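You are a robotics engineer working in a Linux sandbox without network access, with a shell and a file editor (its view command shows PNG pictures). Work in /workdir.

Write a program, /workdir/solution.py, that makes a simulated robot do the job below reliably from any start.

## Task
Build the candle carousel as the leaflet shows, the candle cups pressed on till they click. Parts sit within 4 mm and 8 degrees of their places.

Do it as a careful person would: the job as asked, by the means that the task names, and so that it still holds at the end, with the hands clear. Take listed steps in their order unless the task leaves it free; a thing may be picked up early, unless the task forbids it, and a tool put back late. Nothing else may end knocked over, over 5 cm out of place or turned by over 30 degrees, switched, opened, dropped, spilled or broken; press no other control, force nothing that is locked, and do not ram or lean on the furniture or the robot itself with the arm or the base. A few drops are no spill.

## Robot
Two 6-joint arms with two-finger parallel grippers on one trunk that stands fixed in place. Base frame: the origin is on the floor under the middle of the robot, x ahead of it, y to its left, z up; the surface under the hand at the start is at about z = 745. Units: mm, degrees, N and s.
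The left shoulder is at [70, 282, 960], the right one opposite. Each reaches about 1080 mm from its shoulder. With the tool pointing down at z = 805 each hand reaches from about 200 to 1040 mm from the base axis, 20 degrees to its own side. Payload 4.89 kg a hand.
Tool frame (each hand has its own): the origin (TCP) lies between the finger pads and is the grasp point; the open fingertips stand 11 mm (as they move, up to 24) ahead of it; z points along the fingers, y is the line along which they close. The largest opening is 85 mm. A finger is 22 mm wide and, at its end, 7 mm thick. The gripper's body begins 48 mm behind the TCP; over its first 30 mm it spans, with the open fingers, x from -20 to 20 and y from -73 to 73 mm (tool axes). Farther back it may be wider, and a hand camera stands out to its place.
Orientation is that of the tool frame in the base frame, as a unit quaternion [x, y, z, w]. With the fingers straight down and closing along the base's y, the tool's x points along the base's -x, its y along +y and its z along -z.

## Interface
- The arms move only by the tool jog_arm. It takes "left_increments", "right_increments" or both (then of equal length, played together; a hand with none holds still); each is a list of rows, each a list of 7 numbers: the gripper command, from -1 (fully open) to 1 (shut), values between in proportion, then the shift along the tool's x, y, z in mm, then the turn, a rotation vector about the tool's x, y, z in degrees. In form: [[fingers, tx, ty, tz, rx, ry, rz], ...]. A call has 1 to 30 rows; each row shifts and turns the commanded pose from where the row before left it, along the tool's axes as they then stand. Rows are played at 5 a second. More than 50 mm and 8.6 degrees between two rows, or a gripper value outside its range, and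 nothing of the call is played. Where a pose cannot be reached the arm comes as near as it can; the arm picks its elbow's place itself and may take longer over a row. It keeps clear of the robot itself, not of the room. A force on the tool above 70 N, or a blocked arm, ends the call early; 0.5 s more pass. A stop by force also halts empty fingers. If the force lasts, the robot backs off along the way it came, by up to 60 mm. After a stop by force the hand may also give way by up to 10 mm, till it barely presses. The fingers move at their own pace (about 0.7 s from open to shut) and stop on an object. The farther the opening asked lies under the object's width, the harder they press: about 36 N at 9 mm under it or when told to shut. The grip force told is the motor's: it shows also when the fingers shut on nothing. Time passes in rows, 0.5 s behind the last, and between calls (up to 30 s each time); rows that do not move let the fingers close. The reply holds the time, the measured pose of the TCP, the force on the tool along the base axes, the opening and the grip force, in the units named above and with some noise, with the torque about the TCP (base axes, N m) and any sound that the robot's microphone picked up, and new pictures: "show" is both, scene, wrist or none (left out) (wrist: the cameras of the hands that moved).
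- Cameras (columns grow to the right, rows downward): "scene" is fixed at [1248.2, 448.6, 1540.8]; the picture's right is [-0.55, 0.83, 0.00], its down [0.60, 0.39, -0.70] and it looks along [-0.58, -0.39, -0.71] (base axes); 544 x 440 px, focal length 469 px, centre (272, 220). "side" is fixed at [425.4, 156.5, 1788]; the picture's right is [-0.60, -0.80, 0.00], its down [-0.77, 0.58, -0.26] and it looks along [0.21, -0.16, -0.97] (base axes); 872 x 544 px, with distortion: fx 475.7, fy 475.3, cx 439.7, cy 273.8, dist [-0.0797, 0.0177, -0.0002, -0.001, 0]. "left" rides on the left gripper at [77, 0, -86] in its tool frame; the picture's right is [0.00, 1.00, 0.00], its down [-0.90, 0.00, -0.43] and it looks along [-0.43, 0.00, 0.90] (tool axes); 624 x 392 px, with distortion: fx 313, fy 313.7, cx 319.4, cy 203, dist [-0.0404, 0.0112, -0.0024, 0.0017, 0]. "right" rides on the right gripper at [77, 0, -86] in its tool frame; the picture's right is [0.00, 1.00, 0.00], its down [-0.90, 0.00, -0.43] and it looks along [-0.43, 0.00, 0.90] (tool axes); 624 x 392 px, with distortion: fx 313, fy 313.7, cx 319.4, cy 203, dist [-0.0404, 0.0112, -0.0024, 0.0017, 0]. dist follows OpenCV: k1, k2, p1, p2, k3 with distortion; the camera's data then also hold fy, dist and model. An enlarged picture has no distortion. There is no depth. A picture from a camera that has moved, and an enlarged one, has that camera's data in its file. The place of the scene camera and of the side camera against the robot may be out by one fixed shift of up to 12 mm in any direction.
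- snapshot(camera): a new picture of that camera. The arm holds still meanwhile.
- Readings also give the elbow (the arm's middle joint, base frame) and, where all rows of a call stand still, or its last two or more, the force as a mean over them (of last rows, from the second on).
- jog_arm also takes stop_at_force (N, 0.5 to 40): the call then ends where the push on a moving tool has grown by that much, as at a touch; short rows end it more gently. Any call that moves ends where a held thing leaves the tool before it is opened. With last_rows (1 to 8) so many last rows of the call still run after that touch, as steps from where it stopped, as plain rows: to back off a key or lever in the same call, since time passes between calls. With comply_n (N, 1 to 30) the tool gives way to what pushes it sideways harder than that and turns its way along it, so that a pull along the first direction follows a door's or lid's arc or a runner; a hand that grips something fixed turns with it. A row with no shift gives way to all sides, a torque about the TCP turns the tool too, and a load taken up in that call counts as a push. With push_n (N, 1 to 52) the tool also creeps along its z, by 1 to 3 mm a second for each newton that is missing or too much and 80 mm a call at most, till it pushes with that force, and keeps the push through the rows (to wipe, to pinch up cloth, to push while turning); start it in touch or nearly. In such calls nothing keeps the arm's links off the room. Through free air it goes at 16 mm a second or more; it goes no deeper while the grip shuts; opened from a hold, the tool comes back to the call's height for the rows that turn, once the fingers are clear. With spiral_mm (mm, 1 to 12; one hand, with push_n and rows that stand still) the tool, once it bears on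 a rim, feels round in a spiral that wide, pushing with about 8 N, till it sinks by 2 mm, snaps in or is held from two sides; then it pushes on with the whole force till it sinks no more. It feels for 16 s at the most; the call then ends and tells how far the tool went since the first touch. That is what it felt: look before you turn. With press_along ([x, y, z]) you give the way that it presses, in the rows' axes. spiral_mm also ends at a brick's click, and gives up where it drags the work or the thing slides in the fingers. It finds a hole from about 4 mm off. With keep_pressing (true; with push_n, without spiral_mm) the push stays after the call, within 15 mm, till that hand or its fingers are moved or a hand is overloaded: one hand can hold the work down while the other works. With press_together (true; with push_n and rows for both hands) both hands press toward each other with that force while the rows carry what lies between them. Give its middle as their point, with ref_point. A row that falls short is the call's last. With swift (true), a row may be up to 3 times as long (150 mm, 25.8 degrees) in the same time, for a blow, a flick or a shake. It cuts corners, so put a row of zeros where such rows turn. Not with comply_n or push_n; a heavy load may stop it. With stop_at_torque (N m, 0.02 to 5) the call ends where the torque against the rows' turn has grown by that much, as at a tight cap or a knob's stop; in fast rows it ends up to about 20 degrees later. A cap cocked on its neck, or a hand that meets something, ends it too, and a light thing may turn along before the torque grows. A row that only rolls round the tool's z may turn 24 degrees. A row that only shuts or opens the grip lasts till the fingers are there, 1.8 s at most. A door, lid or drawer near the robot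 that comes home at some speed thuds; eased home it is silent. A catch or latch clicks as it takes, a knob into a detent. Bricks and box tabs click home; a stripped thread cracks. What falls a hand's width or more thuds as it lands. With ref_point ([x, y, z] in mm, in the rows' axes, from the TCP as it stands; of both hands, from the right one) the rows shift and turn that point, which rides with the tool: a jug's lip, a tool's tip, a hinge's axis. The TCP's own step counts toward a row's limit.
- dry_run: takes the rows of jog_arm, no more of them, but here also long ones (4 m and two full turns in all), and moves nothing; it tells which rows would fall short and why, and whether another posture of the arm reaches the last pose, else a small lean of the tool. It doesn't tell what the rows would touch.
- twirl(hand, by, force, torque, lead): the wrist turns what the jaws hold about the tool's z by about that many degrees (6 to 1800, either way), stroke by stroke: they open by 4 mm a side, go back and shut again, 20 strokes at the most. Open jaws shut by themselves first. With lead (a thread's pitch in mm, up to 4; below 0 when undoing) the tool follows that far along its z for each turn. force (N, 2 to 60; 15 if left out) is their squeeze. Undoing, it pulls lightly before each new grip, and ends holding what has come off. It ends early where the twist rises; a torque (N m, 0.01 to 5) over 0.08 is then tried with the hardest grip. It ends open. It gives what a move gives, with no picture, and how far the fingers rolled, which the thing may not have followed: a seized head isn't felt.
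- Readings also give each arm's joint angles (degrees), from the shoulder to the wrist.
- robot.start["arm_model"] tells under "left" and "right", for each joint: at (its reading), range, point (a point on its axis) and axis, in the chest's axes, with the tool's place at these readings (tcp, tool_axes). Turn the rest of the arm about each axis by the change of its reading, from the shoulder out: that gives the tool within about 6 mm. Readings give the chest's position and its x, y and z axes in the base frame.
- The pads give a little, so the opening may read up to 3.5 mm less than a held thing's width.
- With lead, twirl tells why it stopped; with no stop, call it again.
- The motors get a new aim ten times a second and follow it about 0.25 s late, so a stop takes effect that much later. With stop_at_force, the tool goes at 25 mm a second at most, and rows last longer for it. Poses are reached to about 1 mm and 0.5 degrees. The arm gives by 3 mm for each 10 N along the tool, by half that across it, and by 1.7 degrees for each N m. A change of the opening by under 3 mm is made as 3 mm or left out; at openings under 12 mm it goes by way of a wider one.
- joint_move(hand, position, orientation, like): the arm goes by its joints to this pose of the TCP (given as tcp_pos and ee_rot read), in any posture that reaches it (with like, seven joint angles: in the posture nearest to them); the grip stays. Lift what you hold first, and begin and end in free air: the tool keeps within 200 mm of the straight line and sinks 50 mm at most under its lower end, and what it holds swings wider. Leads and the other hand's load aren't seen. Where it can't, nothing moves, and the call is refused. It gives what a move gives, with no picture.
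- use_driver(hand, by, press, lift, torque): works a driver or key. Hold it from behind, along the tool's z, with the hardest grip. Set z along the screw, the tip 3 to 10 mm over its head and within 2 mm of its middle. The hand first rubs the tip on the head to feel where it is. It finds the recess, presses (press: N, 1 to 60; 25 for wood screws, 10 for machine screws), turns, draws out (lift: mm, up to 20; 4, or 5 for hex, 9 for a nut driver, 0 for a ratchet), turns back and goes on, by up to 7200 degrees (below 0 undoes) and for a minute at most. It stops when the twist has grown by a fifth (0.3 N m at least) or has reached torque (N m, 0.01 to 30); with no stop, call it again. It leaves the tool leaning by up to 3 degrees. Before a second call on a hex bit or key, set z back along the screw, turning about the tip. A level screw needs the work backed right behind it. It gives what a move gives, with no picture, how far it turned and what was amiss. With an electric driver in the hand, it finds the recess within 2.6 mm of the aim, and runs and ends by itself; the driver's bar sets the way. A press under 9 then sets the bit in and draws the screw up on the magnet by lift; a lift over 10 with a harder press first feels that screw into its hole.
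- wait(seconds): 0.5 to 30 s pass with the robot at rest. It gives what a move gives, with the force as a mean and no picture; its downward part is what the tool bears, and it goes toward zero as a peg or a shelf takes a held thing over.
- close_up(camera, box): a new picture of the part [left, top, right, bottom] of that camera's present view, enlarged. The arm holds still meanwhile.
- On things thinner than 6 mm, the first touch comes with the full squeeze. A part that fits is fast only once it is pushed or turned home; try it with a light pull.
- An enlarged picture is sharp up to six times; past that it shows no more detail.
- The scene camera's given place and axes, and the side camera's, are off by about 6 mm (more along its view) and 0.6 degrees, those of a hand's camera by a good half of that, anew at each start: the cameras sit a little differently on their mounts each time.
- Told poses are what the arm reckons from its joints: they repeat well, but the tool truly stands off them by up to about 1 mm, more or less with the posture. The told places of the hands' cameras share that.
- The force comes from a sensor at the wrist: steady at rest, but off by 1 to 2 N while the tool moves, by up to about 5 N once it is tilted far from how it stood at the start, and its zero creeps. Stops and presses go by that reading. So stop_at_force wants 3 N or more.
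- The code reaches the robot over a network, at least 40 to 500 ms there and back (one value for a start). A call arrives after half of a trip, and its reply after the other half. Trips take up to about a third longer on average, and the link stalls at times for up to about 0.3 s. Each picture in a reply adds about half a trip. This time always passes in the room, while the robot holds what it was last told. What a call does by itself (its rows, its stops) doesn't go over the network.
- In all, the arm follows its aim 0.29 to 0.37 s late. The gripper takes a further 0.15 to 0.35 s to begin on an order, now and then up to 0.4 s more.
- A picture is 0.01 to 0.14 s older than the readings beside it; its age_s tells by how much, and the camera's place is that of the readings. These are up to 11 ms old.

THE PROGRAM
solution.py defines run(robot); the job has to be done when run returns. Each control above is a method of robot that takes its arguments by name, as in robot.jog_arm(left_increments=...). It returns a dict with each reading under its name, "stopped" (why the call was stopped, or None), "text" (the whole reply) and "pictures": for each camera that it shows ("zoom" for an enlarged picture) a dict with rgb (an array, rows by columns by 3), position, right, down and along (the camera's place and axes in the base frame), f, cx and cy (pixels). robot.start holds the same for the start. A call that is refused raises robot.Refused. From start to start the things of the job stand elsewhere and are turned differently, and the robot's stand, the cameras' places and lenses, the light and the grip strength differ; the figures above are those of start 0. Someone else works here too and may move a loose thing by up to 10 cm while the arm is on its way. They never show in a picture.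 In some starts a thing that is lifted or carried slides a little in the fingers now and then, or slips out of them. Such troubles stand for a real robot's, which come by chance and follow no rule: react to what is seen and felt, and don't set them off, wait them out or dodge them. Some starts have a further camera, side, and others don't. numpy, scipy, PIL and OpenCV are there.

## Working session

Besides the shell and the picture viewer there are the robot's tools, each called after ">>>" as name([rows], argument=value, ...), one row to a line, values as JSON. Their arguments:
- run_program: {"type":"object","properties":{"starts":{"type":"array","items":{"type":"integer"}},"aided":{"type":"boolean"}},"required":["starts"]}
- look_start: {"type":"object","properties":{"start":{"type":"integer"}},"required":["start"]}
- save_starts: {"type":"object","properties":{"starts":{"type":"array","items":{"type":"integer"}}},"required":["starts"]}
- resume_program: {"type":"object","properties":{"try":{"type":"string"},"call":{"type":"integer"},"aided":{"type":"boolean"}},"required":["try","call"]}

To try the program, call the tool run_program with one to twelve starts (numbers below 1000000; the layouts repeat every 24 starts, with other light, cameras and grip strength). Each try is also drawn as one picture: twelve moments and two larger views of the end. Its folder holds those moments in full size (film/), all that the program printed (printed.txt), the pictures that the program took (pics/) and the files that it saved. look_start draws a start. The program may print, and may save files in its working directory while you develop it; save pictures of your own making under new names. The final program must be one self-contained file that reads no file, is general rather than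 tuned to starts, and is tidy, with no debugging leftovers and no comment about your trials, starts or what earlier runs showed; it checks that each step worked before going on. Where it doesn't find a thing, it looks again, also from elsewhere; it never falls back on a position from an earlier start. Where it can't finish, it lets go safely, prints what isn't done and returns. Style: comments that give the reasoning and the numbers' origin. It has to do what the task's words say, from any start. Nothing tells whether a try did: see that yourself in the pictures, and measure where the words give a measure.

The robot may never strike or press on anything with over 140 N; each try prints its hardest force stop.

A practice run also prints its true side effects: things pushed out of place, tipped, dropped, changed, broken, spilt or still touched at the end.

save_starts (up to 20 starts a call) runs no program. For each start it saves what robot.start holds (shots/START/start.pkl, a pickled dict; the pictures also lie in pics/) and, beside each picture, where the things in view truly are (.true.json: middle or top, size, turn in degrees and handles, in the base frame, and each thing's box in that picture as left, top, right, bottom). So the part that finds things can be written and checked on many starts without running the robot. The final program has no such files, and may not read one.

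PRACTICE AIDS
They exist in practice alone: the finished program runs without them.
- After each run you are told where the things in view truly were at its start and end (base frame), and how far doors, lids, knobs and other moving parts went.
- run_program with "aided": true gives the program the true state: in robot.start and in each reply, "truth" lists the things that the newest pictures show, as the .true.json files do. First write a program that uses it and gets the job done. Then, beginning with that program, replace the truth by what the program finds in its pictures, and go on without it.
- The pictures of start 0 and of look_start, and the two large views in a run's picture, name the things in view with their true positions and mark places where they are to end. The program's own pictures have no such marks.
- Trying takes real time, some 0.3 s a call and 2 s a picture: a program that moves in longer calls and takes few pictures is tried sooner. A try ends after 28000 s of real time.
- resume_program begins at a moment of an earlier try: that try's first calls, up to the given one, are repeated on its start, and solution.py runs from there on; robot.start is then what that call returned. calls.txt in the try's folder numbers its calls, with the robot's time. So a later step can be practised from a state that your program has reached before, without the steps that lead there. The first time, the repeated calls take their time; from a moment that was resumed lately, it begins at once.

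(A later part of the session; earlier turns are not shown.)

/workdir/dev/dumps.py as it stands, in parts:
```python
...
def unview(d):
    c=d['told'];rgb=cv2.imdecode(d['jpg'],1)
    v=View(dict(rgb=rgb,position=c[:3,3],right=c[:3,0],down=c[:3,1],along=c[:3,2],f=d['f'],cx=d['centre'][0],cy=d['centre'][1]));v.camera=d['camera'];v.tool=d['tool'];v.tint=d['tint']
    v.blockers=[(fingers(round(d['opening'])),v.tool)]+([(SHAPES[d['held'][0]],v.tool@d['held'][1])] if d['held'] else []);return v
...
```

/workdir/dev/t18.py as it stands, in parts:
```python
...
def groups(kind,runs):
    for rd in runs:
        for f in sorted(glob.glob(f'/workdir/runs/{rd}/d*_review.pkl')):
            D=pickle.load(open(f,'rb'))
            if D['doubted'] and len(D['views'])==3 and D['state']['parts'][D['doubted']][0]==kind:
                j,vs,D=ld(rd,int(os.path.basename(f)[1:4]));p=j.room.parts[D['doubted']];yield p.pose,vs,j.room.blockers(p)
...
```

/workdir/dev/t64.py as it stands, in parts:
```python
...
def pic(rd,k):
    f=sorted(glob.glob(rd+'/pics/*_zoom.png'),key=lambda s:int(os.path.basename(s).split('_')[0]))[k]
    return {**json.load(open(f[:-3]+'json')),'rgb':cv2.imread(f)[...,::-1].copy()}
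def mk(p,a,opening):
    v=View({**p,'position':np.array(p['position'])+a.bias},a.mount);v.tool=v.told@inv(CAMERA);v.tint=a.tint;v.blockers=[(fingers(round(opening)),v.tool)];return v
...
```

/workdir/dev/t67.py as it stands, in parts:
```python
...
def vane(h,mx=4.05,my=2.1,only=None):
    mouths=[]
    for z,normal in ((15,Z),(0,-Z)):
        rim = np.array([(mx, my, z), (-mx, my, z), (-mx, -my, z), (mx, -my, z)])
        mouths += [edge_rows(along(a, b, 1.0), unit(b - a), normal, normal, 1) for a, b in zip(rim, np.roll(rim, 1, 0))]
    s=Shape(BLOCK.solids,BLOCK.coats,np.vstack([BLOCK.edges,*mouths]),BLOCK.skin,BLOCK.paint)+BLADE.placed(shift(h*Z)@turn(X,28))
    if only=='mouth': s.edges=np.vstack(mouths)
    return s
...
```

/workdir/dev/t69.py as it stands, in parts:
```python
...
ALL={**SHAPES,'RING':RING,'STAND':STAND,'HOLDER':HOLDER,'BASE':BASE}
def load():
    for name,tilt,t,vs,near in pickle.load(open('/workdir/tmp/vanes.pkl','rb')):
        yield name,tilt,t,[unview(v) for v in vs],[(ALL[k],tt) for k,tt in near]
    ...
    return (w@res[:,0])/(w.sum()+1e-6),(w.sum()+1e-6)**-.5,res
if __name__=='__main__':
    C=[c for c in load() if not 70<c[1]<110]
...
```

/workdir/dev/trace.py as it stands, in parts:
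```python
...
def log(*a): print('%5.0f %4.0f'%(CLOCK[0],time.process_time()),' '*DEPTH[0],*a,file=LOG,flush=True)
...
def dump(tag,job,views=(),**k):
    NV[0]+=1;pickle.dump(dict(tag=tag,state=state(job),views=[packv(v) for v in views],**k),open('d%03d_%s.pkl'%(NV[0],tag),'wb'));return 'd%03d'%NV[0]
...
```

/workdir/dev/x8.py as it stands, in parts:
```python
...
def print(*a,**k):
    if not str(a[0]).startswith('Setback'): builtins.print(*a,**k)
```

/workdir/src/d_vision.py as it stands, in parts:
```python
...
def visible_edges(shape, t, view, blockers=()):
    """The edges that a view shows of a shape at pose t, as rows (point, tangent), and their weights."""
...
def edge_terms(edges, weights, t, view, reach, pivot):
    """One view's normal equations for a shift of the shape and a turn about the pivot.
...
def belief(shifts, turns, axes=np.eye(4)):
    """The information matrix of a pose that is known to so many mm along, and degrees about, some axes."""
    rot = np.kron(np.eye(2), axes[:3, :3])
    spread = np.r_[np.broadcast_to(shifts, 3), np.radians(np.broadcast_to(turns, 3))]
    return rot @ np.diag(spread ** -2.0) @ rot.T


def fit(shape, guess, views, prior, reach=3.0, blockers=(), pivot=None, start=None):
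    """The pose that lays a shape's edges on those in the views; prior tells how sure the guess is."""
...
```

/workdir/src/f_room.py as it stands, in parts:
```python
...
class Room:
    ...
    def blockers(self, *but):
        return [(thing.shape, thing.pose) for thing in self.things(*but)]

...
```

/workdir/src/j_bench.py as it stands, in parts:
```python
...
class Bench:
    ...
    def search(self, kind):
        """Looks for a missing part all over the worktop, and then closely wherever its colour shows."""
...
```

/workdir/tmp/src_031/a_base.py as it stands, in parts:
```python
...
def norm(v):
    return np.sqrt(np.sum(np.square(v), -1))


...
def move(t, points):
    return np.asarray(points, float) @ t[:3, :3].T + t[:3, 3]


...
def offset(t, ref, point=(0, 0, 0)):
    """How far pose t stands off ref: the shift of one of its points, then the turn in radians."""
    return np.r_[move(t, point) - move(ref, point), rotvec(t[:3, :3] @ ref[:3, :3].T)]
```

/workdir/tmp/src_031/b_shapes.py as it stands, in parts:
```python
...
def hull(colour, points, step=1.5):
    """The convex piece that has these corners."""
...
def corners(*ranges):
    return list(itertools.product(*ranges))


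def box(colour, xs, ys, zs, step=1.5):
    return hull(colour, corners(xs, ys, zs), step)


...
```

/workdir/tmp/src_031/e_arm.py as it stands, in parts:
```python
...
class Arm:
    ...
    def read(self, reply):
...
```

```bash
cd /workdir/dev; export OMP_NUM_THREADS=1 OPENBLAS_NUM_THREADS=1; cat > /tmp/a.py <<'E'
from t69 import *
res=[]
for rd in sorted(sum((glob.glob(f'/workdir/runs/{r}_*') for r in ('029','030','031')),[])):
    name=os.path.basename(rd);L=open(rd+'/log.txt').read().split('\n');idx=0
    calls=[l.split() for l in open(rd+'/calls.txt')];cu=[int(c[0]) for c in calls if c[-1]=='close_up']
    for i,l in enumerate(L):
        m=re.search(r'verified vane\[\s*(-?\d+)\s+(-?\d+)\s+(-?\d+)',l);n=re.search(r'> fetch \w+ d(\d+) call (\d+)',L[i+1]) if m else None
        if n:
            j,_,D=ld(name,int(n.group(1)));c=np.array(m.groups(),float)
            p=min(j.room.parts,key=lambda p:norm(p.centre-c)+99*(p.kind!='vane'))
            ks=[k for k,x in enumerate(cu) if x<=int(n.group(2))][-2:]
            views=[mk(pic(rd,k),j.active,j.active.opening) for k in ks];known=j.room.blockers(p)
            t=fit(V,p.pose,views,belief(3,8),2,known)
            vs=[dict(jpg=cv2.imencode('.jpg',v.rgb,[cv2.IMWRITE_JPEG_QUALITY,98])[1],camera=v.camera,told=v.told,f=v.f,centre=v.centre,tool=v.tool,tint=v.tint,opening=24,held=None) for v in views]
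            near=[(next(n for n,s in ALL.items() if s is sh),tt) for sh,tt in known]
            res.append((name,180*((name[9:],idx) in (('1344',2),('312',2),('323',4),('330',1))),t,vs,near));idx+=1
pickle.dump(res,open('/workdir/tmp/vanes2.pkl','wb'));print(len(res))
E
PYTHONPATH=.:$PYTHONPATH python3 /tmp/a.py
cat > t73.py <<'E'
from t69 import *
import t67
def load2(f):
    for name,tilt,t,vs,near in pickle.load(open('/workdir/tmp/'+f,'rb')):
        yield name,tilt,t,[unview(v) for v in vs],[(ALL[k],tt) for k,tt in near]
OUT=[(7.55, 5.2), (53.9, 16.9), (56.8, 16.6), (59.3, 15.1), (63.3, 8.9), (65.3, 2.9)]
t67.BLADE=hull("beige", [p for x, y in OUT for p in corners([x], (-y, y), (-0.72, 0.72))])
t67.BLOCK=box("beige", (-7.55, 7.55), (-5.58, 5.58), (-0.03, 15.03))
EV=vane(7.5,4.1,2.1)
def odds(t,views,blockers,rot=1,reach=.9,xmax=99,flat=True,r0=.6):
    o,info,prior=0.0,0.0,belief(1,rot)
    for view in views:
        own=fit(EV,t,[view],prior,r0,blockers)
        e,w=visible_edges(EV,own,view,blockers);pivot=move(own,EV.middle);b=e[:,0]>7.6
        if flat: w=np.ones(len(w))
        (h1,g1),(h2,g2)=[edge_terms(e[k],w[k],own,view,reach,pivot) for k in (b&(e[:,0]<xmax),~b)]
        K=inv(h1+h2+prior);step=K@(g1+g2+prior@offset(t,own,EV.middle));z=np.r_[own[:3,2],0,0,0]
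        o+=(g1-h1@step)@z;info+=z@(h1-h1@K@h1)@z
    return o,info
if __name__=='__main__':
    C=[c for c in load2(sys.argv[1]) if not 70<c[1]<110]
    for kw in [{},dict(flat=False),dict(xmax=35),dict(rot=2),dict(rot=.5),dict(reach=1.2),dict(reach=.6),dict(xmax=35,rot=.5)]:
        r=np.array([[*odds(*c[2:],**kw),c[1]] for c in C]);up=r[:,2]<90;m=r[up,0];e=m/(r[up,1]+1e-6)
        print(kw,'odds pct',np.percentile(m,[0,1,5,25,50,90]),'est %.2f sd %.2f'%(np.median(e),np.std(e[r[up,1]>10])),'info',np.percentile(r[up,1],[5,50,90]),'flipped',r[~up,0],flush=True)
E
(python3 t73.py vanes.pkl > /tmp/o1 2>&1 &); python3 t73.py vanes2.pkl; sleep 45; cat /tmp/o1
```

```text
174
{} odds pct [-0.77  0.94  1.75  3.28  4.95  8.46] est 0.46 sd 0.09 info [ 4.88 11.2  18.29] flipped [ 0.05 -6.67 -0.22 -0.61]
{'flat': False} odds pct [-0.44  1.07  1.61  3.21  4.89  8.08] est 0.45 sd 0.08 info [ 4.6  11.85 18.37] flipped [ 0.27 -6.85 -0.22 -0.49]
{'xmax': 35} odds pct [0.36 0.79 1.72 3.23 4.36 7.58] est 0.45 sd 0.08 info [ 4.65  9.67 16.26] flipped [-0.34 -6.89  0.44 -0.84]
{'rot': 2} odds pct [-0.13  0.7   1.31  2.76  4.46  7.99] est 0.46 sd 0.09 info [ 3.84 10.4  17.31] flipped [-0.38 -7.   -0.85 -0.86]
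{'rot': 0.5} odds pct [-1.5   1.53  2.43  4.38  6.02  9.84] est 0.47 sd 0.11 info [ 7.18 13.15 20.74] flipped [ 0.95 -5.6   1.56 -0.05]
{'reach': 1.2} odds pct [-0.39  1.07  1.93  3.77  5.42  9.22] est 0.48 sd 0.09 info [ 5.26 11.98 19.16] flipped [-0.09 -7.53 -0.24 -0.78]
{'reach': 0.6} odds pct [-0.74  0.94  1.67  2.8   4.25  7.23] est 0.44 sd 0.09 info [ 4.88 10.07 16.49] flipped [ 0.05 -5.33 -0.21 -0.61]
{'xmax': 35, 'rot': 0.5} odds pct [0.83 1.5  2.41 4.34 6.07 9.37] est 0.47 sd 0.10 info [ 6.53 12.52 19.98] flipped [ 0.33 -6.33  2.11 -0.42]
{} odds pct [-0.22  0.21  1.64  4.37  9.31 30.41] est 0.37 sd 0.08 info [ 6.37 22.55 83.51] flipped [-24.84 -14.69 -12.72]
{'flat': False} odds pct [-0.28  0.24  1.26  3.95  9.35 32.96] est 0.38 sd 0.08 info [ 6.57 22.1  82.79] flipped [-22.02 -14.34 -10.33]
{'xmax': 35} odds pct [-0.66  0.45  1.13  3.99  9.03 28.65] est 0.40 sd 0.08 info [ 4.68 20.94 73.57] flipped [-22.49 -15.61 -12.07]
{'rot': 2} odds pct [-1.17 -0.65  1.34  3.91  8.44 28.39] est 0.36 sd 0.07 info [ 5.92 21.02 81.35] flipped [-26.05 -20.5  -17.11]
{'rot': 0.5} odds pct [ 0.91  1.54  2.53  5.38 11.2  34.78] est 0.39 sd 0.07 info [ 7.57 26.92 90.46] flipped [-20.21  -8.94  -8.64]
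{'reach': 1.2} odds pct [-0.57  0.07  1.78  4.74 10.69 34.12] est 0.38 sd 0.09 info [ 6.66 24.1  92.47] flipped [-29.32 -18.94 -16.27]
```

```bash
cd /workdir/dev; export OMP_NUM_THREADS=1 OPENBLAS_NUM_THREADS=1; cat > t74.py <<'E'
from t73 import *
S7=vane(7,4.1,2.1)
C=[c for c in load2(sys.argv[1]) if not 70<c[1]<110]
C=[(a,b,fit(EV,t,v,belief(1,3),.9,k),v,k) for a,b,t,v,k in C]
for kw in [{},dict(xmax=35),dict(rot=2),dict(rot=.5),dict(rot=2,xmax=35),dict(rot=2,xmax=22),dict(rot=4,xmax=35),dict(rot=2,reach=1.3)]:
    r=np.array([[*odds(*c[2:],**kw),c[1]] for c in C]);up=r[:,2]<90;m=r[up,0];e=m/(r[up,1]+1e-6)
    print(kw,'odds pct',np.percentile(m,[0,1,5,25,50,90]),'est %.2f sd %.2f'%(np.median(e),np.std(e[r[up,1]>10])),'info',np.percentile(r[up,1],[5,50,90]),'flipped',r[~up,0],r[~up,1],flush=True)
E
(python3 t74.py vanes.pkl > /tmp/o1 2>&1 &); python3 t74.py vanes2.pkl; sleep 75; cat /tmp/o1
```

```text
{} odds pct [0.29 0.57 1.15 2.52 4.38 7.51] est 0.40 sd 0.09 info [ 5.   11.22 18.42] flipped [-0.69 -7.73 -1.07 -1.17] [ 5.01 19.8   9.24  4.63]
{'xmax': 35} odds pct [0.01 0.59 1.34 2.69 3.79 6.75] est 0.38 sd 0.08 info [ 4.66  9.71 16.43] flipped [-0.83 -7.72 -0.33 -1.2 ] [ 4.98 17.54  8.95  3.82]
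{'rot': 2} odds pct [0.32 0.45 1.06 2.4  4.21 7.39] est 0.42 sd 0.09 info [ 3.99 10.42 17.36] flipped [-0.72 -7.55 -1.25 -1.14] [ 3.99 18.74  8.05  3.64]
{'rot': 0.5} odds pct [0.2  0.63 1.23 2.81 4.7  7.72] est 0.34 sd 0.09 info [ 7.27 13.42 21.11] flipped [-0.52 -8.1  -0.53 -1.25] [ 7.44 22.71 12.33  6.61]
{'rot': 2, 'xmax': 35} odds pct [0.03 0.33 1.11 2.4  3.32 6.4 ] est 0.39 sd 0.07 info [ 3.77  8.62 15.05] flipped [-0.95 -7.33 -0.77 -1.22] [ 3.97 16.09  7.44  2.94]
{'rot': 2, 'xmax': 22} odds pct [-0.03  0.04  0.76  1.68  2.64  4.86] est 0.37 sd 0.07 info [ 2.91  7.04 11.26] flipped [-0.77 -5.53 -0.6  -1.07] [ 3.18 11.78  5.74  2.55]
{'rot': 4, 'xmax': 35} odds pct [0.06 0.19 0.92 2.25 3.17 6.21] est 0.40 sd 0.07 info [ 3.41  8.31 14.57] flipped [-1.1  -7.16 -0.92 -1.21] [ 3.58 15.61  6.92  2.6 ]
{'rot': 2, 'reach': 1.3} odds pct [0.36 0.48 1.21 2.94 4.84 8.3 ] est 0.44 sd 0.10 info [ 4.33 11.43 18.22] flipped [-0.95 -8.47 -1.29 -1.39] [ 4.42 19.64  8.58  3.83]
{} odds pct [-1.7  -0.71  0.82  3.36  7.97 28.83] est 0.32 sd 0.08 info [ 6.43 22.67 84.14] flipped [-26.4  -20.59 -14.95] [69.88 64.05 59.14]
{'xmax': 35} odds pct [-0.63  0.3   0.86  3.39  7.72 26.51] est 0.35 sd 0.07 info [ 4.73 21.14 73.09] flipped [-24.84 -21.94 -13.67] [63.34 61.57 53.78]
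{'rot': 2} odds pct [-2.02 -1.17  0.78  3.35  7.77 28.6 ] est 0.33 sd 0.07 info [ 5.93 21.1  82.43] flipped [-26.7  -21.94 -17.38] [67.79 60.59 55.87]
{'rot': 0.5} odds pct [-1.21  0.04  1.    3.33  8.16 29.15] est 0.28 sd 0.08 info [ 7.59 27.39 91.21] flipped [-26.39 -18.72 -12.5 ] [77.51 71.51 66.94]
{'rot': 2, 'xmax': 35} odds pct [-0.81  0.17  0.74  3.16  7.3  25.27] est 0.37 sd 0.07 info [ 4.37 18.97 69.27] flipped [-24.47 -23.55 -15.28] [59.38 56.37 48.94]
{'rot': 2, 'xmax': 22} odds pct [-0.49  0.02  0.52  2.29  5.75 20.67] est 0.35 sd 0.06 info [ 3.16 14.98 56.04] flipped [-18.34 -18.59 -12.23] [47.54 46.02 39.09]
{'rot': 4, 'xmax': 35} odds pct [-0.86  0.07  0.69  3.15  7.07 25.09] est 0.37 sd 0.07 info [ 4.22 18.11 67.94] flipped [-24.45 -24.37 -17.34] [58.28 54.26 47.48]
{'rot': 2, 'reach': 1.3} odds pct [-2.4  -1.56  0.6   3.65  9.48 31.75] est 0.35 sd 0.09 info [ 5.89 23.26 87.18] flipped [-30.98 -25.95 -19.96] [74.25 65.26 62.15]
```

```bash
cd /workdir; grep -n "plan vane\|PLAN vane\|fetch vane\|verified vane" runs/029_start316/log.txt | cut -c1-210 | sed -n 14,60p; grep -n "plan vane\|PLAN vane\|fetch vane\|verified vane" runs/030_start314/log.txt | cut -c1-210 | tail -19; cat dev/t51.py
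```

```text
274: 1296  173   plan vane[847  91 760]t28 left  close [-1.  0.  0.] dir [ 0.   0.5 -0.9] cost 5.0 tip [ 0.   2.3 11.8] w 15.1 22 tilts 9 29 target 1 of 2 0.7s
287: 1349  182   verified vane[ 756 -145  906]t2
288: 1349  182  > fetch vane d111 call 665
290: 1364  183   NO PLAN vane[898 272 760]t28 1 0.2s
291: 1364  185   plan vane[898 272 760]t28 left ROUGH close [-0.7  0.8  0. ] dir [ 0.6  0.5 -0.7] cost 5.4 tip [ 2.   1.8 10.5] w 18.3 32 tilts 27 27 target 2 of 384 0.7s
297: 1401  186  > fetch vane d116 call 687
299: 1409  186   NO PLAN vane[873 249 760]t27 1 0.3s
300: 1409  189   plan vane[873 249 760]t27 left  close [-0.  1. -0.] dir [ 0.3  0.  -1. ] cost 3.4 tip [2.9 0.  9.9] w 11.1 24 tilts 26 27 target 3 of 384 1.1s
306: 1448  189  > fetch vane d121 call 709
308: 1457  190   NO PLAN vane[871 250 759]t26 1 0.2s
309: 1457  192   plan vane[871 250 759]t26 left  close [-0.  1. -0.] dir [ 0.3  0.  -1. ] cost 3.4 tip [2.9 0.  9.9] w 11.1 24 tilts 26 27 target 3 of 384 0.8s
315: 1494  192  > fetch vane d126 call 729
317: 1502  193   NO PLAN vane[871 250 760]t27 1 0.3s
318: 1502  196   plan vane[871 250 760]t27 left  close [-0.  1. -0.] dir [ 0.3  0.  -1. ] cost 3.4 tip [2.9 0.  9.9] w 11.1 24 tilts 27 27 target 3 of 384 1.3s
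324: 1540  196  > fetch vane d131 call 750
326: 1548  197   NO PLAN vane[871 249 760]t27 1 0.3s
327: 1548  200   plan vane[871 249 760]t27 left  close [-0.  1. -0.] dir [ 0.3  0.  -1. ] cost 3.4 tip [2.9 0.  9.9] w 11.1 24 tilts 26 27 target 3 of 384 1.2s
333: 1584  200  > fetch vane d136 call 770
335: 1593  201   NO PLAN vane[870 249 760]t26 1 0.2s
336: 1593  204   plan vane[870 249 760]t26 left  close [-0.  1. -0.] dir [ 0.3  0.  -1. ] cost 3.0 tip [2.2 0.  8.7] w 11.1 24 tilts 25 27 target 3 of 384 1.0s
342: 1630  204  > fetch vane d141 call 790
344: 1639  205   NO PLAN vane[871 250 760]t27 1 0.3s
345: 1639  208   plan vane[871 250 760]t27 left  close [-0.  1. -0.] dir [ 0.3  0.  -1. ] cost 3.4 tip [2.9 0.  9.9] w 11.1 24 tilts 26 27 target 3 of 384 1.3s
351: 1674  208  > fetch vane d146 call 810
353: 1683  209   NO PLAN vane[871 250 760]t27 1 0.3s
354: 1683  211   plan vane[871 250 760]t27 left  close [-0.  1. -0.] dir [ 0.3  0.  -1. ] cost 3.4 tip [2.9 0.  9.9] w 11.1 24 tilts 26 27 target 4 of 384 1.3s
360: 1718  212  > fetch vane d151 call 830
362: 1726  212   NO PLAN vane[871 249 760]t27 1 0.3s
363: 1726  215   plan vane[871 249 760]t27 left  close [-0.  1. -0.] dir [ 0.3  0.  -1. ] cost 3.4 tip [2.9 0.  9.9] w 11.1 24 tilts 26 27 target 3 of 384 1.3s
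369: 1763  216  > fetch vane d156 call 850
371: 1771  216   plan vane[771 209 760]t27 right  close [-0.  1. -0.] dir [ 0.3  0.  -1. ] cost 3.0 tip [2.2 0.  8.7] w 11.1 24 tilts 26 17 target 0 of 1 0.3s
384: 1838  228   verified vane[758 -79 907]t0
242: 1145  157   verified vane[756 -91 910]t2
243: 1145  157  > fetch vane d082 call 590
245: 1161  163   NO PLAN vane[864  90 772]t4 2 4.7s
246: 1161  171   plan vane[864  90 772]t4 left ROUGH close [ 0.7 -0.7  0.1] dir [-0.  -0.2 -1. ] cost 6.1 tip [-2.3 -2.8 10.2] w 19.0 32 tilts 13 39 target 4 of 384 6.4s
252: 1211  172  > fetch vane d087 call 612
254: 1217  173   plan vane[769 260 761]t27 left  close [-0.  1. -0.] dir [ 0.3  0.  -1. ] cost 3.0 tip [2.2 0.  8.7] w 11.1 24 tilts 26 16 target 1 of 2 0.4s
265: 1280  182   verified vane[ 812 -124  907]t2
266: 1280  182  > fetch vane d092 call 645
268: 1296  183   NO PLAN vane[955 201 757]t30 1 0.2s
269: 1296  186   plan vane[955 201 757]t30 left  close [-0.  1. -0.] dir [ 0.3  0.  -1. ] cost 3.0 tip [2.2 0.  8.7] w 11.1 24 tilts 24 15 target 16 of 384 1.1s
275: 1333  186  > fetch vane d097 call 667
277: 1341  187   NO PLAN vane[871 301 760]t27 1 0.2s
278: 1341  190   plan vane[871 301 760]t27 left  close [-0.  1. -0.] dir [ 0.3  0.  -1. ] cost 3.4 tip [2.9 0.  9.9] w 11.1 24 tilts 26 27 target 3 of 384 1.2s
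284: 1376  190  > fetch vane d102 call 687
286: 1384  191   NO PLAN vane[870 299 761]t27 1 0.2s
287: 1384  194   plan vane[870 299 761]t27 left  close [-0.  1. -0.] dir [ 0.3  0.  -1. ] cost 3.4 tip [2.9 0.  9.9] w 11.1 24 tilts 26 27 target 4 of 384 1.3s
293: 1419  194  > fetch vane d107 call 707
295: 1427  195   plan vane[870 300 760]t27 left  close [-0. -1. -0.] dir [ 0. -0. -1.] cost 3.2 tip [0.  0.  7.5] w 11.1 18 tilts 27 2 target 0 of 1 0.3s
306: 1475  205   verified vane[756 -26 908]t0
from dumps import *
import resource,lib
def rss(): return resource.getrusage(resource.RUSAGE_SELF).ru_maxrss//1024
resource.setrlimit(resource.RLIMIT_AS,(3500<<20,3500<<20))
_pm=plan_move
def pm(room,part,options,h,targets,*m):
    t=time.time();print('  plan_move',len(options),len(targets),flush=True,end=' ');r=_pm(room,part,options,h,targets,*m);print(r and (r[0].name,r[1].grasp.rough,'tilts %.0f %.0f'%tuple(angle_between(s.tool[:3,2],-Z) for s in r[1:])),'%.1fs'%(time.time()-t),rss(),'MB',flush=True);return r
lib.plan_move=pm
for a in sys.argv[1:]:
    r,n,kind=a.split(':');j,v,D=ld(r,int(n))
    for part in j.loose(kind): print(N(part),rss());j.plan(part)
```

```bash
cd /workdir; ls; wc -l src/*; ls runs | tail -5; cat src/a_base.py src/b_shapes.py
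```

```text
dev
meas.py
mont.py
pics
runs
shots
solution.py
src
start0
tab.py
tmp
    96 src/a_base.py
   157 src/b_shapes.py
   109 src/c_parts.py
   187 src/d_vision.py
   247 src/e_arm.py
   259 src/f_room.py
   106 src/g_layout.py
   285 src/h_find.py
   360 src/i_plan.py
   344 src/j_bench.py
   338 src/k_job.py
  2488 total
031_start1359
031_start1360
031_start1361
031_start1364
031_start1365
import functools
import itertools

import cv2
import numpy as np
from numpy.linalg import inv
from scipy.spatial import ConvexHull
from scipy.spatial.transform import Rotation

X, Y, Z = np.eye(3)


# ---------------------------------------------------------------------------------------------
# Poses: 4 x 4 matrices, in mm. Angles are in degrees unless a comment says otherwise.
# ---------------------------------------------------------------------------------------------

def norm(v):
    return np.sqrt(np.sum(np.square(v), -1))


def unit(v):
    v = np.asarray(v, float)
    return v / np.maximum(norm(v), 1e-9)[..., None]


def pose(rot=np.eye(3), at=(0, 0, 0)):
    t = np.eye(4)
    t[:3, :3], t[:3, 3] = rot, at
    return t


def shift(v):
    return pose(at=v)


def turn(axis, angle):
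    """The pose that turns about an axis through the origin."""
    return pose(cv2.Rodrigues(unit(axis) * np.radians(angle))[0])


def move(t, points):
    return np.asarray(points, float) @ t[:3, :3].T + t[:3, 3]


def move_each(poses, points):
    """The points as each of a stack of poses moves them."""
    return points @ poses[:, :3, :3].transpose(0, 2, 1) + poses[:, None, :3, 3]


def turn_about(point, axis, angle):
    return shift(point) @ turn(axis, angle) @ shift(-np.asarray(point, float))


def rotvec(rot):
    """Rotation vector, in radians."""
    return Rotation.from_matrix(rot[..., :3, :3]).as_rotvec()


def angle_between(a, b):
    return np.degrees(np.arccos(np.clip(np.sum(unit(a) * unit(b), -1), -1, 1)))


def swing(a, b):
    """The smallest turn that takes direction a to direction b."""
    axis = np.cross(a, b)
    if norm(axis) < 1e-9:
        axis = np.cross(a, X if abs(unit(a)[0]) < 0.9 else Y)
    return turn(axis, angle_between(a, b))


def heading(v):
    return np.degrees(np.arctan2(v[..., 1], v[..., 0]))


def wrap(angle, period=360.0):
    return (angle + period / 2) % period - period / 2


def ring(radius, angle, z=0.0):
    a = np.radians(angle)
    return np.stack(np.broadcast_arrays(radius * np.cos(a), radius * np.sin(a), z), -1).astype(float)


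def skew(v):
    return np.cross(np.eye(3), v)


def nudged(t, step, pivot):
    """Pose t, shifted by step[:3] and turned by step[3:] (radians) about a pivot."""
    rot = cv2.Rodrigues(np.asarray(step[3:], float))[0]
    return pose(rot @ t[:3, :3], rot @ (t[:3, 3] - pivot) + pivot + step[:3])


def offset(t, ref, point=(0, 0, 0)):
    """How far pose t stands off ref: the shift of one of its points, then the turn in radians."""
    return np.r_[move(t, point) - move(ref, point), rotvec(t[:3, :3] @ ref[:3, :3].T)]


# ---------------------------------------------------------------------------------------------
# Shapes: what is needed of a rigid thing to find it in a picture and to keep clear of it.
# ---------------------------------------------------------------------------------------------

class Shape:
    """A union of convex solids.

    solids: for each, rows (outward normal, distance from the origin), with the name of its colour in coats.
    edges:  rows (point, tangent, the normals of the two faces that meet there, 1 if it is a crease,
            the radius if they are strips of one curved face). With no crease it shows only on the outline.
    skin:   rows (point, normal) spread over the surface, with the name of its colour in paint.
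    """

    def __init__(self, solids, coats, edges, skin, paint):
        self.solids, self.coats, self.edges, self.skin, self.paint = solids, np.array(coats), edges, skin, paint
        self.planes = np.vstack(solids)
        self.starts = np.cumsum([0] + [len(s) for s in solids[:-1]])
        self.points = np.vstack([edges[edges[:, 12] > 0, :3], skin[:, :3]])
        self.corners = self.points[ConvexHull(self.points).vertices]
        self.low, self.high = self.points.min(0), self.points.max(0)
        self.middle = (self.low + self.high) / 2
        self.radius = norm(self.corners - self.middle).max()

    def __add__(self, other):
        return Shape(self.solids + other.solids, np.r_[self.coats, other.coats], np.vstack([self.edges, other.edges]),
                     np.vstack([self.skin, other.skin]), np.r_[self.paint, other.paint])

    def placed(self, t):
        rot = t[:3, :3].T
        solids = [np.c_[s[:, :3] @ rot, s[:, 3] + s[:, :3] @ rot @ t[:3, 3]] for s in self.solids]
        e = self.edges
        edges = np.c_[move(t, e[:, :3]), e[:, 3:6] @ rot, e[:, 6:9] @ rot, e[:, 9:12] @ rot, e[:, 12:]]
        return Shape(solids, self.coats, edges, np.c_[move(t, self.skin[:, :3]), self.skin[:, 3:] @ rot], self.paint)

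    def distance(self, points):
        """Signed distance from the surface; never too large, a little too small off the corners."""
        heights = self.planes[:, :3] @ points.T - self.planes[:, 3:]
        return np.maximum.reduceat(heights, self.starts).min(0)

    def nearest(self, groups, cap):
        """For each group of points, the distance of the nearest one, or cap if that is less."""
        group, index = np.nonzero(np.all((groups > self.low - cap) & (groups < self.high + cap), -1))
        least = np.full(len(groups), float(cap))
        if len(group):
            np.minimum.at(least, group, self.distance(groups[group, index]))
        return least

    def hides(self, points, eye, grow=-0.3):
        """Which points have this shape between them and the eye.

        The first 2.5 mm of a ray don't count, so the rim of a bore shows although solids have no bores.
        """
        rays = eye - points
        heights = self.planes[:, :3] @ points.T - self.planes[:, 3:] - grow
        rates = self.planes[:, :3] @ unit(rays).T + 1e-12
        crossing = -heights / rates
        enter = np.maximum.reduceat(np.where(rates < 0, crossing, 2.5), self.starts)
        leave = np.minimum.reduceat(np.where(rates > 0, crossing, norm(rays)), self.starts)
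        return (leave > enter).any(0)

    def showing(self, eye):
        """The edges on the outline and the creases between faces turned to the eye.

        Gives their points, their tangents and weights: a crease counts half, as the light may hide it.
        """
        rays = eye - self.edges[:, :3]
        first = np.einsum("ij,ij->i", rays, self.edges[:, 6:9])
        second = np.einsum("ij,ij->i", rays, self.edges[:, 9:12])
        outline = first * second < 0
        keep = outline | (first > 0) & (self.edges[:, 12] > 0)
        e, first, second, outline = self.edges[keep], first[keep], second[keep], outline[keep]
        # On a curved face the outline runs where the normal is square to the ray, between two strips.
        between = np.where(outline, first / (first - second + 1e-12) - 0.5, 0) * e[:, 13]
        return e[:, :3] + between[:, None] * (e[:, 9:12] - e[:, 6:9]), e[:, 3:6], np.where(outline, 1.0, 0.5)


def along(a, b, step):
    """Points at most a step apart on the line from a to b."""
    n = int(np.ceil(norm(b - a) / step))
    return a + (np.arange(n)[:, None] + 0.5) / n * (b - a)


def edge_rows(points, tangent, first, second, crease, radius=0.0):
    return np.c_[np.hstack(np.broadcast_arrays(points, tangent, first, second)),
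                 np.tile([crease, radius], (len(points), 1))]


def lathe(colour, profile, step=1.5):
    """A turned piece. Its profile (radius, height) runs from the bottom, up the outside and in at the top."""
    profile = np.array(profile, float)
    normals = unit(np.diff(profile, axis=0)[:, ::-1] * [1, -1])
    solids, edges, skin = [], [], []

    def circle(radius, spacing, least):
        n = max(least, int(2 * np.pi * radius / spacing))
        return np.arange(n) * 360 / n

    for a, b, n in zip(profile, profile[1:], normals):
        if b[1] > a[1]:
            sides = ring(n[0], np.arange(0, 360, 15), n[1])
            solids.append(np.vstack([np.c_[sides, np.full(24, n @ a)], [0, 0, -1, -a[1]], [0, 0, 1, b[1]]]))
            az = np.arange(0, 360, 10)
            for r, z in along(a, b, step):
                edges.append(edge_rows(ring(r, az, z), ring(-n[1], az, n[0]),
                                       ring(n[0], az - 5, n[1]), ring(n[0], az + 5, n[1]), 0, r / n[0]))
        if b[1] >= a[1]:
            for r, z in along(a, b, 2 * step):
                az = circle(r, 2 * step, 8)
                skin.append(np.c_[ring(r, az, z), ring(n[0], az, n[1])])
    for (r, z), n1, n2 in zip(profile[1:], normals, normals[1:]):
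        az = circle(r, step, 16)
        edges.append(edge_rows(ring(r, az, z), ring(1, az + 90), ring(n1[0], az, n1[1]), ring(n2[0], az, n2[1]),
                               angle_between(n1, n2) > 30))
    skin = np.vstack(skin)
    return Shape(solids, [colour] * len(solids), np.vstack(edges), skin, np.full(len(skin), colour))


def hull(colour, points, step=1.5):
    """The convex piece that has these corners."""
    points = np.array(points, float)
    h = ConvexHull(points)
    edges, skin = [], []
    for i, (face, others) in enumerate(zip(h.simplices, h.neighbors)):
        normal = h.equations[i, :3]
        for k, j in enumerate(others):
            bend = angle_between(normal, h.equations[j, :3])
            a, b = points[np.delete(face, k)]
            if j > i and bend > 0.5:
                edges.append(edge_rows(along(a, b, step), unit(b - a), normal, h.equations[j, :3], bend > 30))
        a, b, c = points[face]
        n = int(np.ceil(norm(np.cross(b - a, c - a)) / (8 * step * step)))
        # Steps of these two irrational lengths spread any number of points evenly over a square.
        uv = (0.3 + np.arange(n)[:, None] * [0.7549, 0.5698]) % 1
        uv = np.where(uv.sum(1, keepdims=True) > 1, 1 - uv, uv)
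        skin.append(np.c_[a + uv @ [b - a, c - a], np.tile(normal, (n, 1))])
    skin = np.vstack(skin)
    planes = np.unique(np.round(h.equations * [1, 1, 1, -1], 5) + 0.0, axis=0)
    return Shape([planes], [colour], np.vstack(edges), skin, np.full(len(skin), colour))


def corners(*ranges):
    return list(itertools.product(*ranges))


def box(colour, xs, ys, zs, step=1.5):
    return hull(colour, corners(xs, ys, zs), step)


def join(shapes):
    return sum(shapes[1:], shapes[0])


def around(shape, radius, count):
    """Copies of a shape, evenly spaced on a circle; the first stands on the x axis."""
    return join([shape.placed(turn(Z, 360 * k / count) @ shift(radius * X)) for k in range(count)])
```

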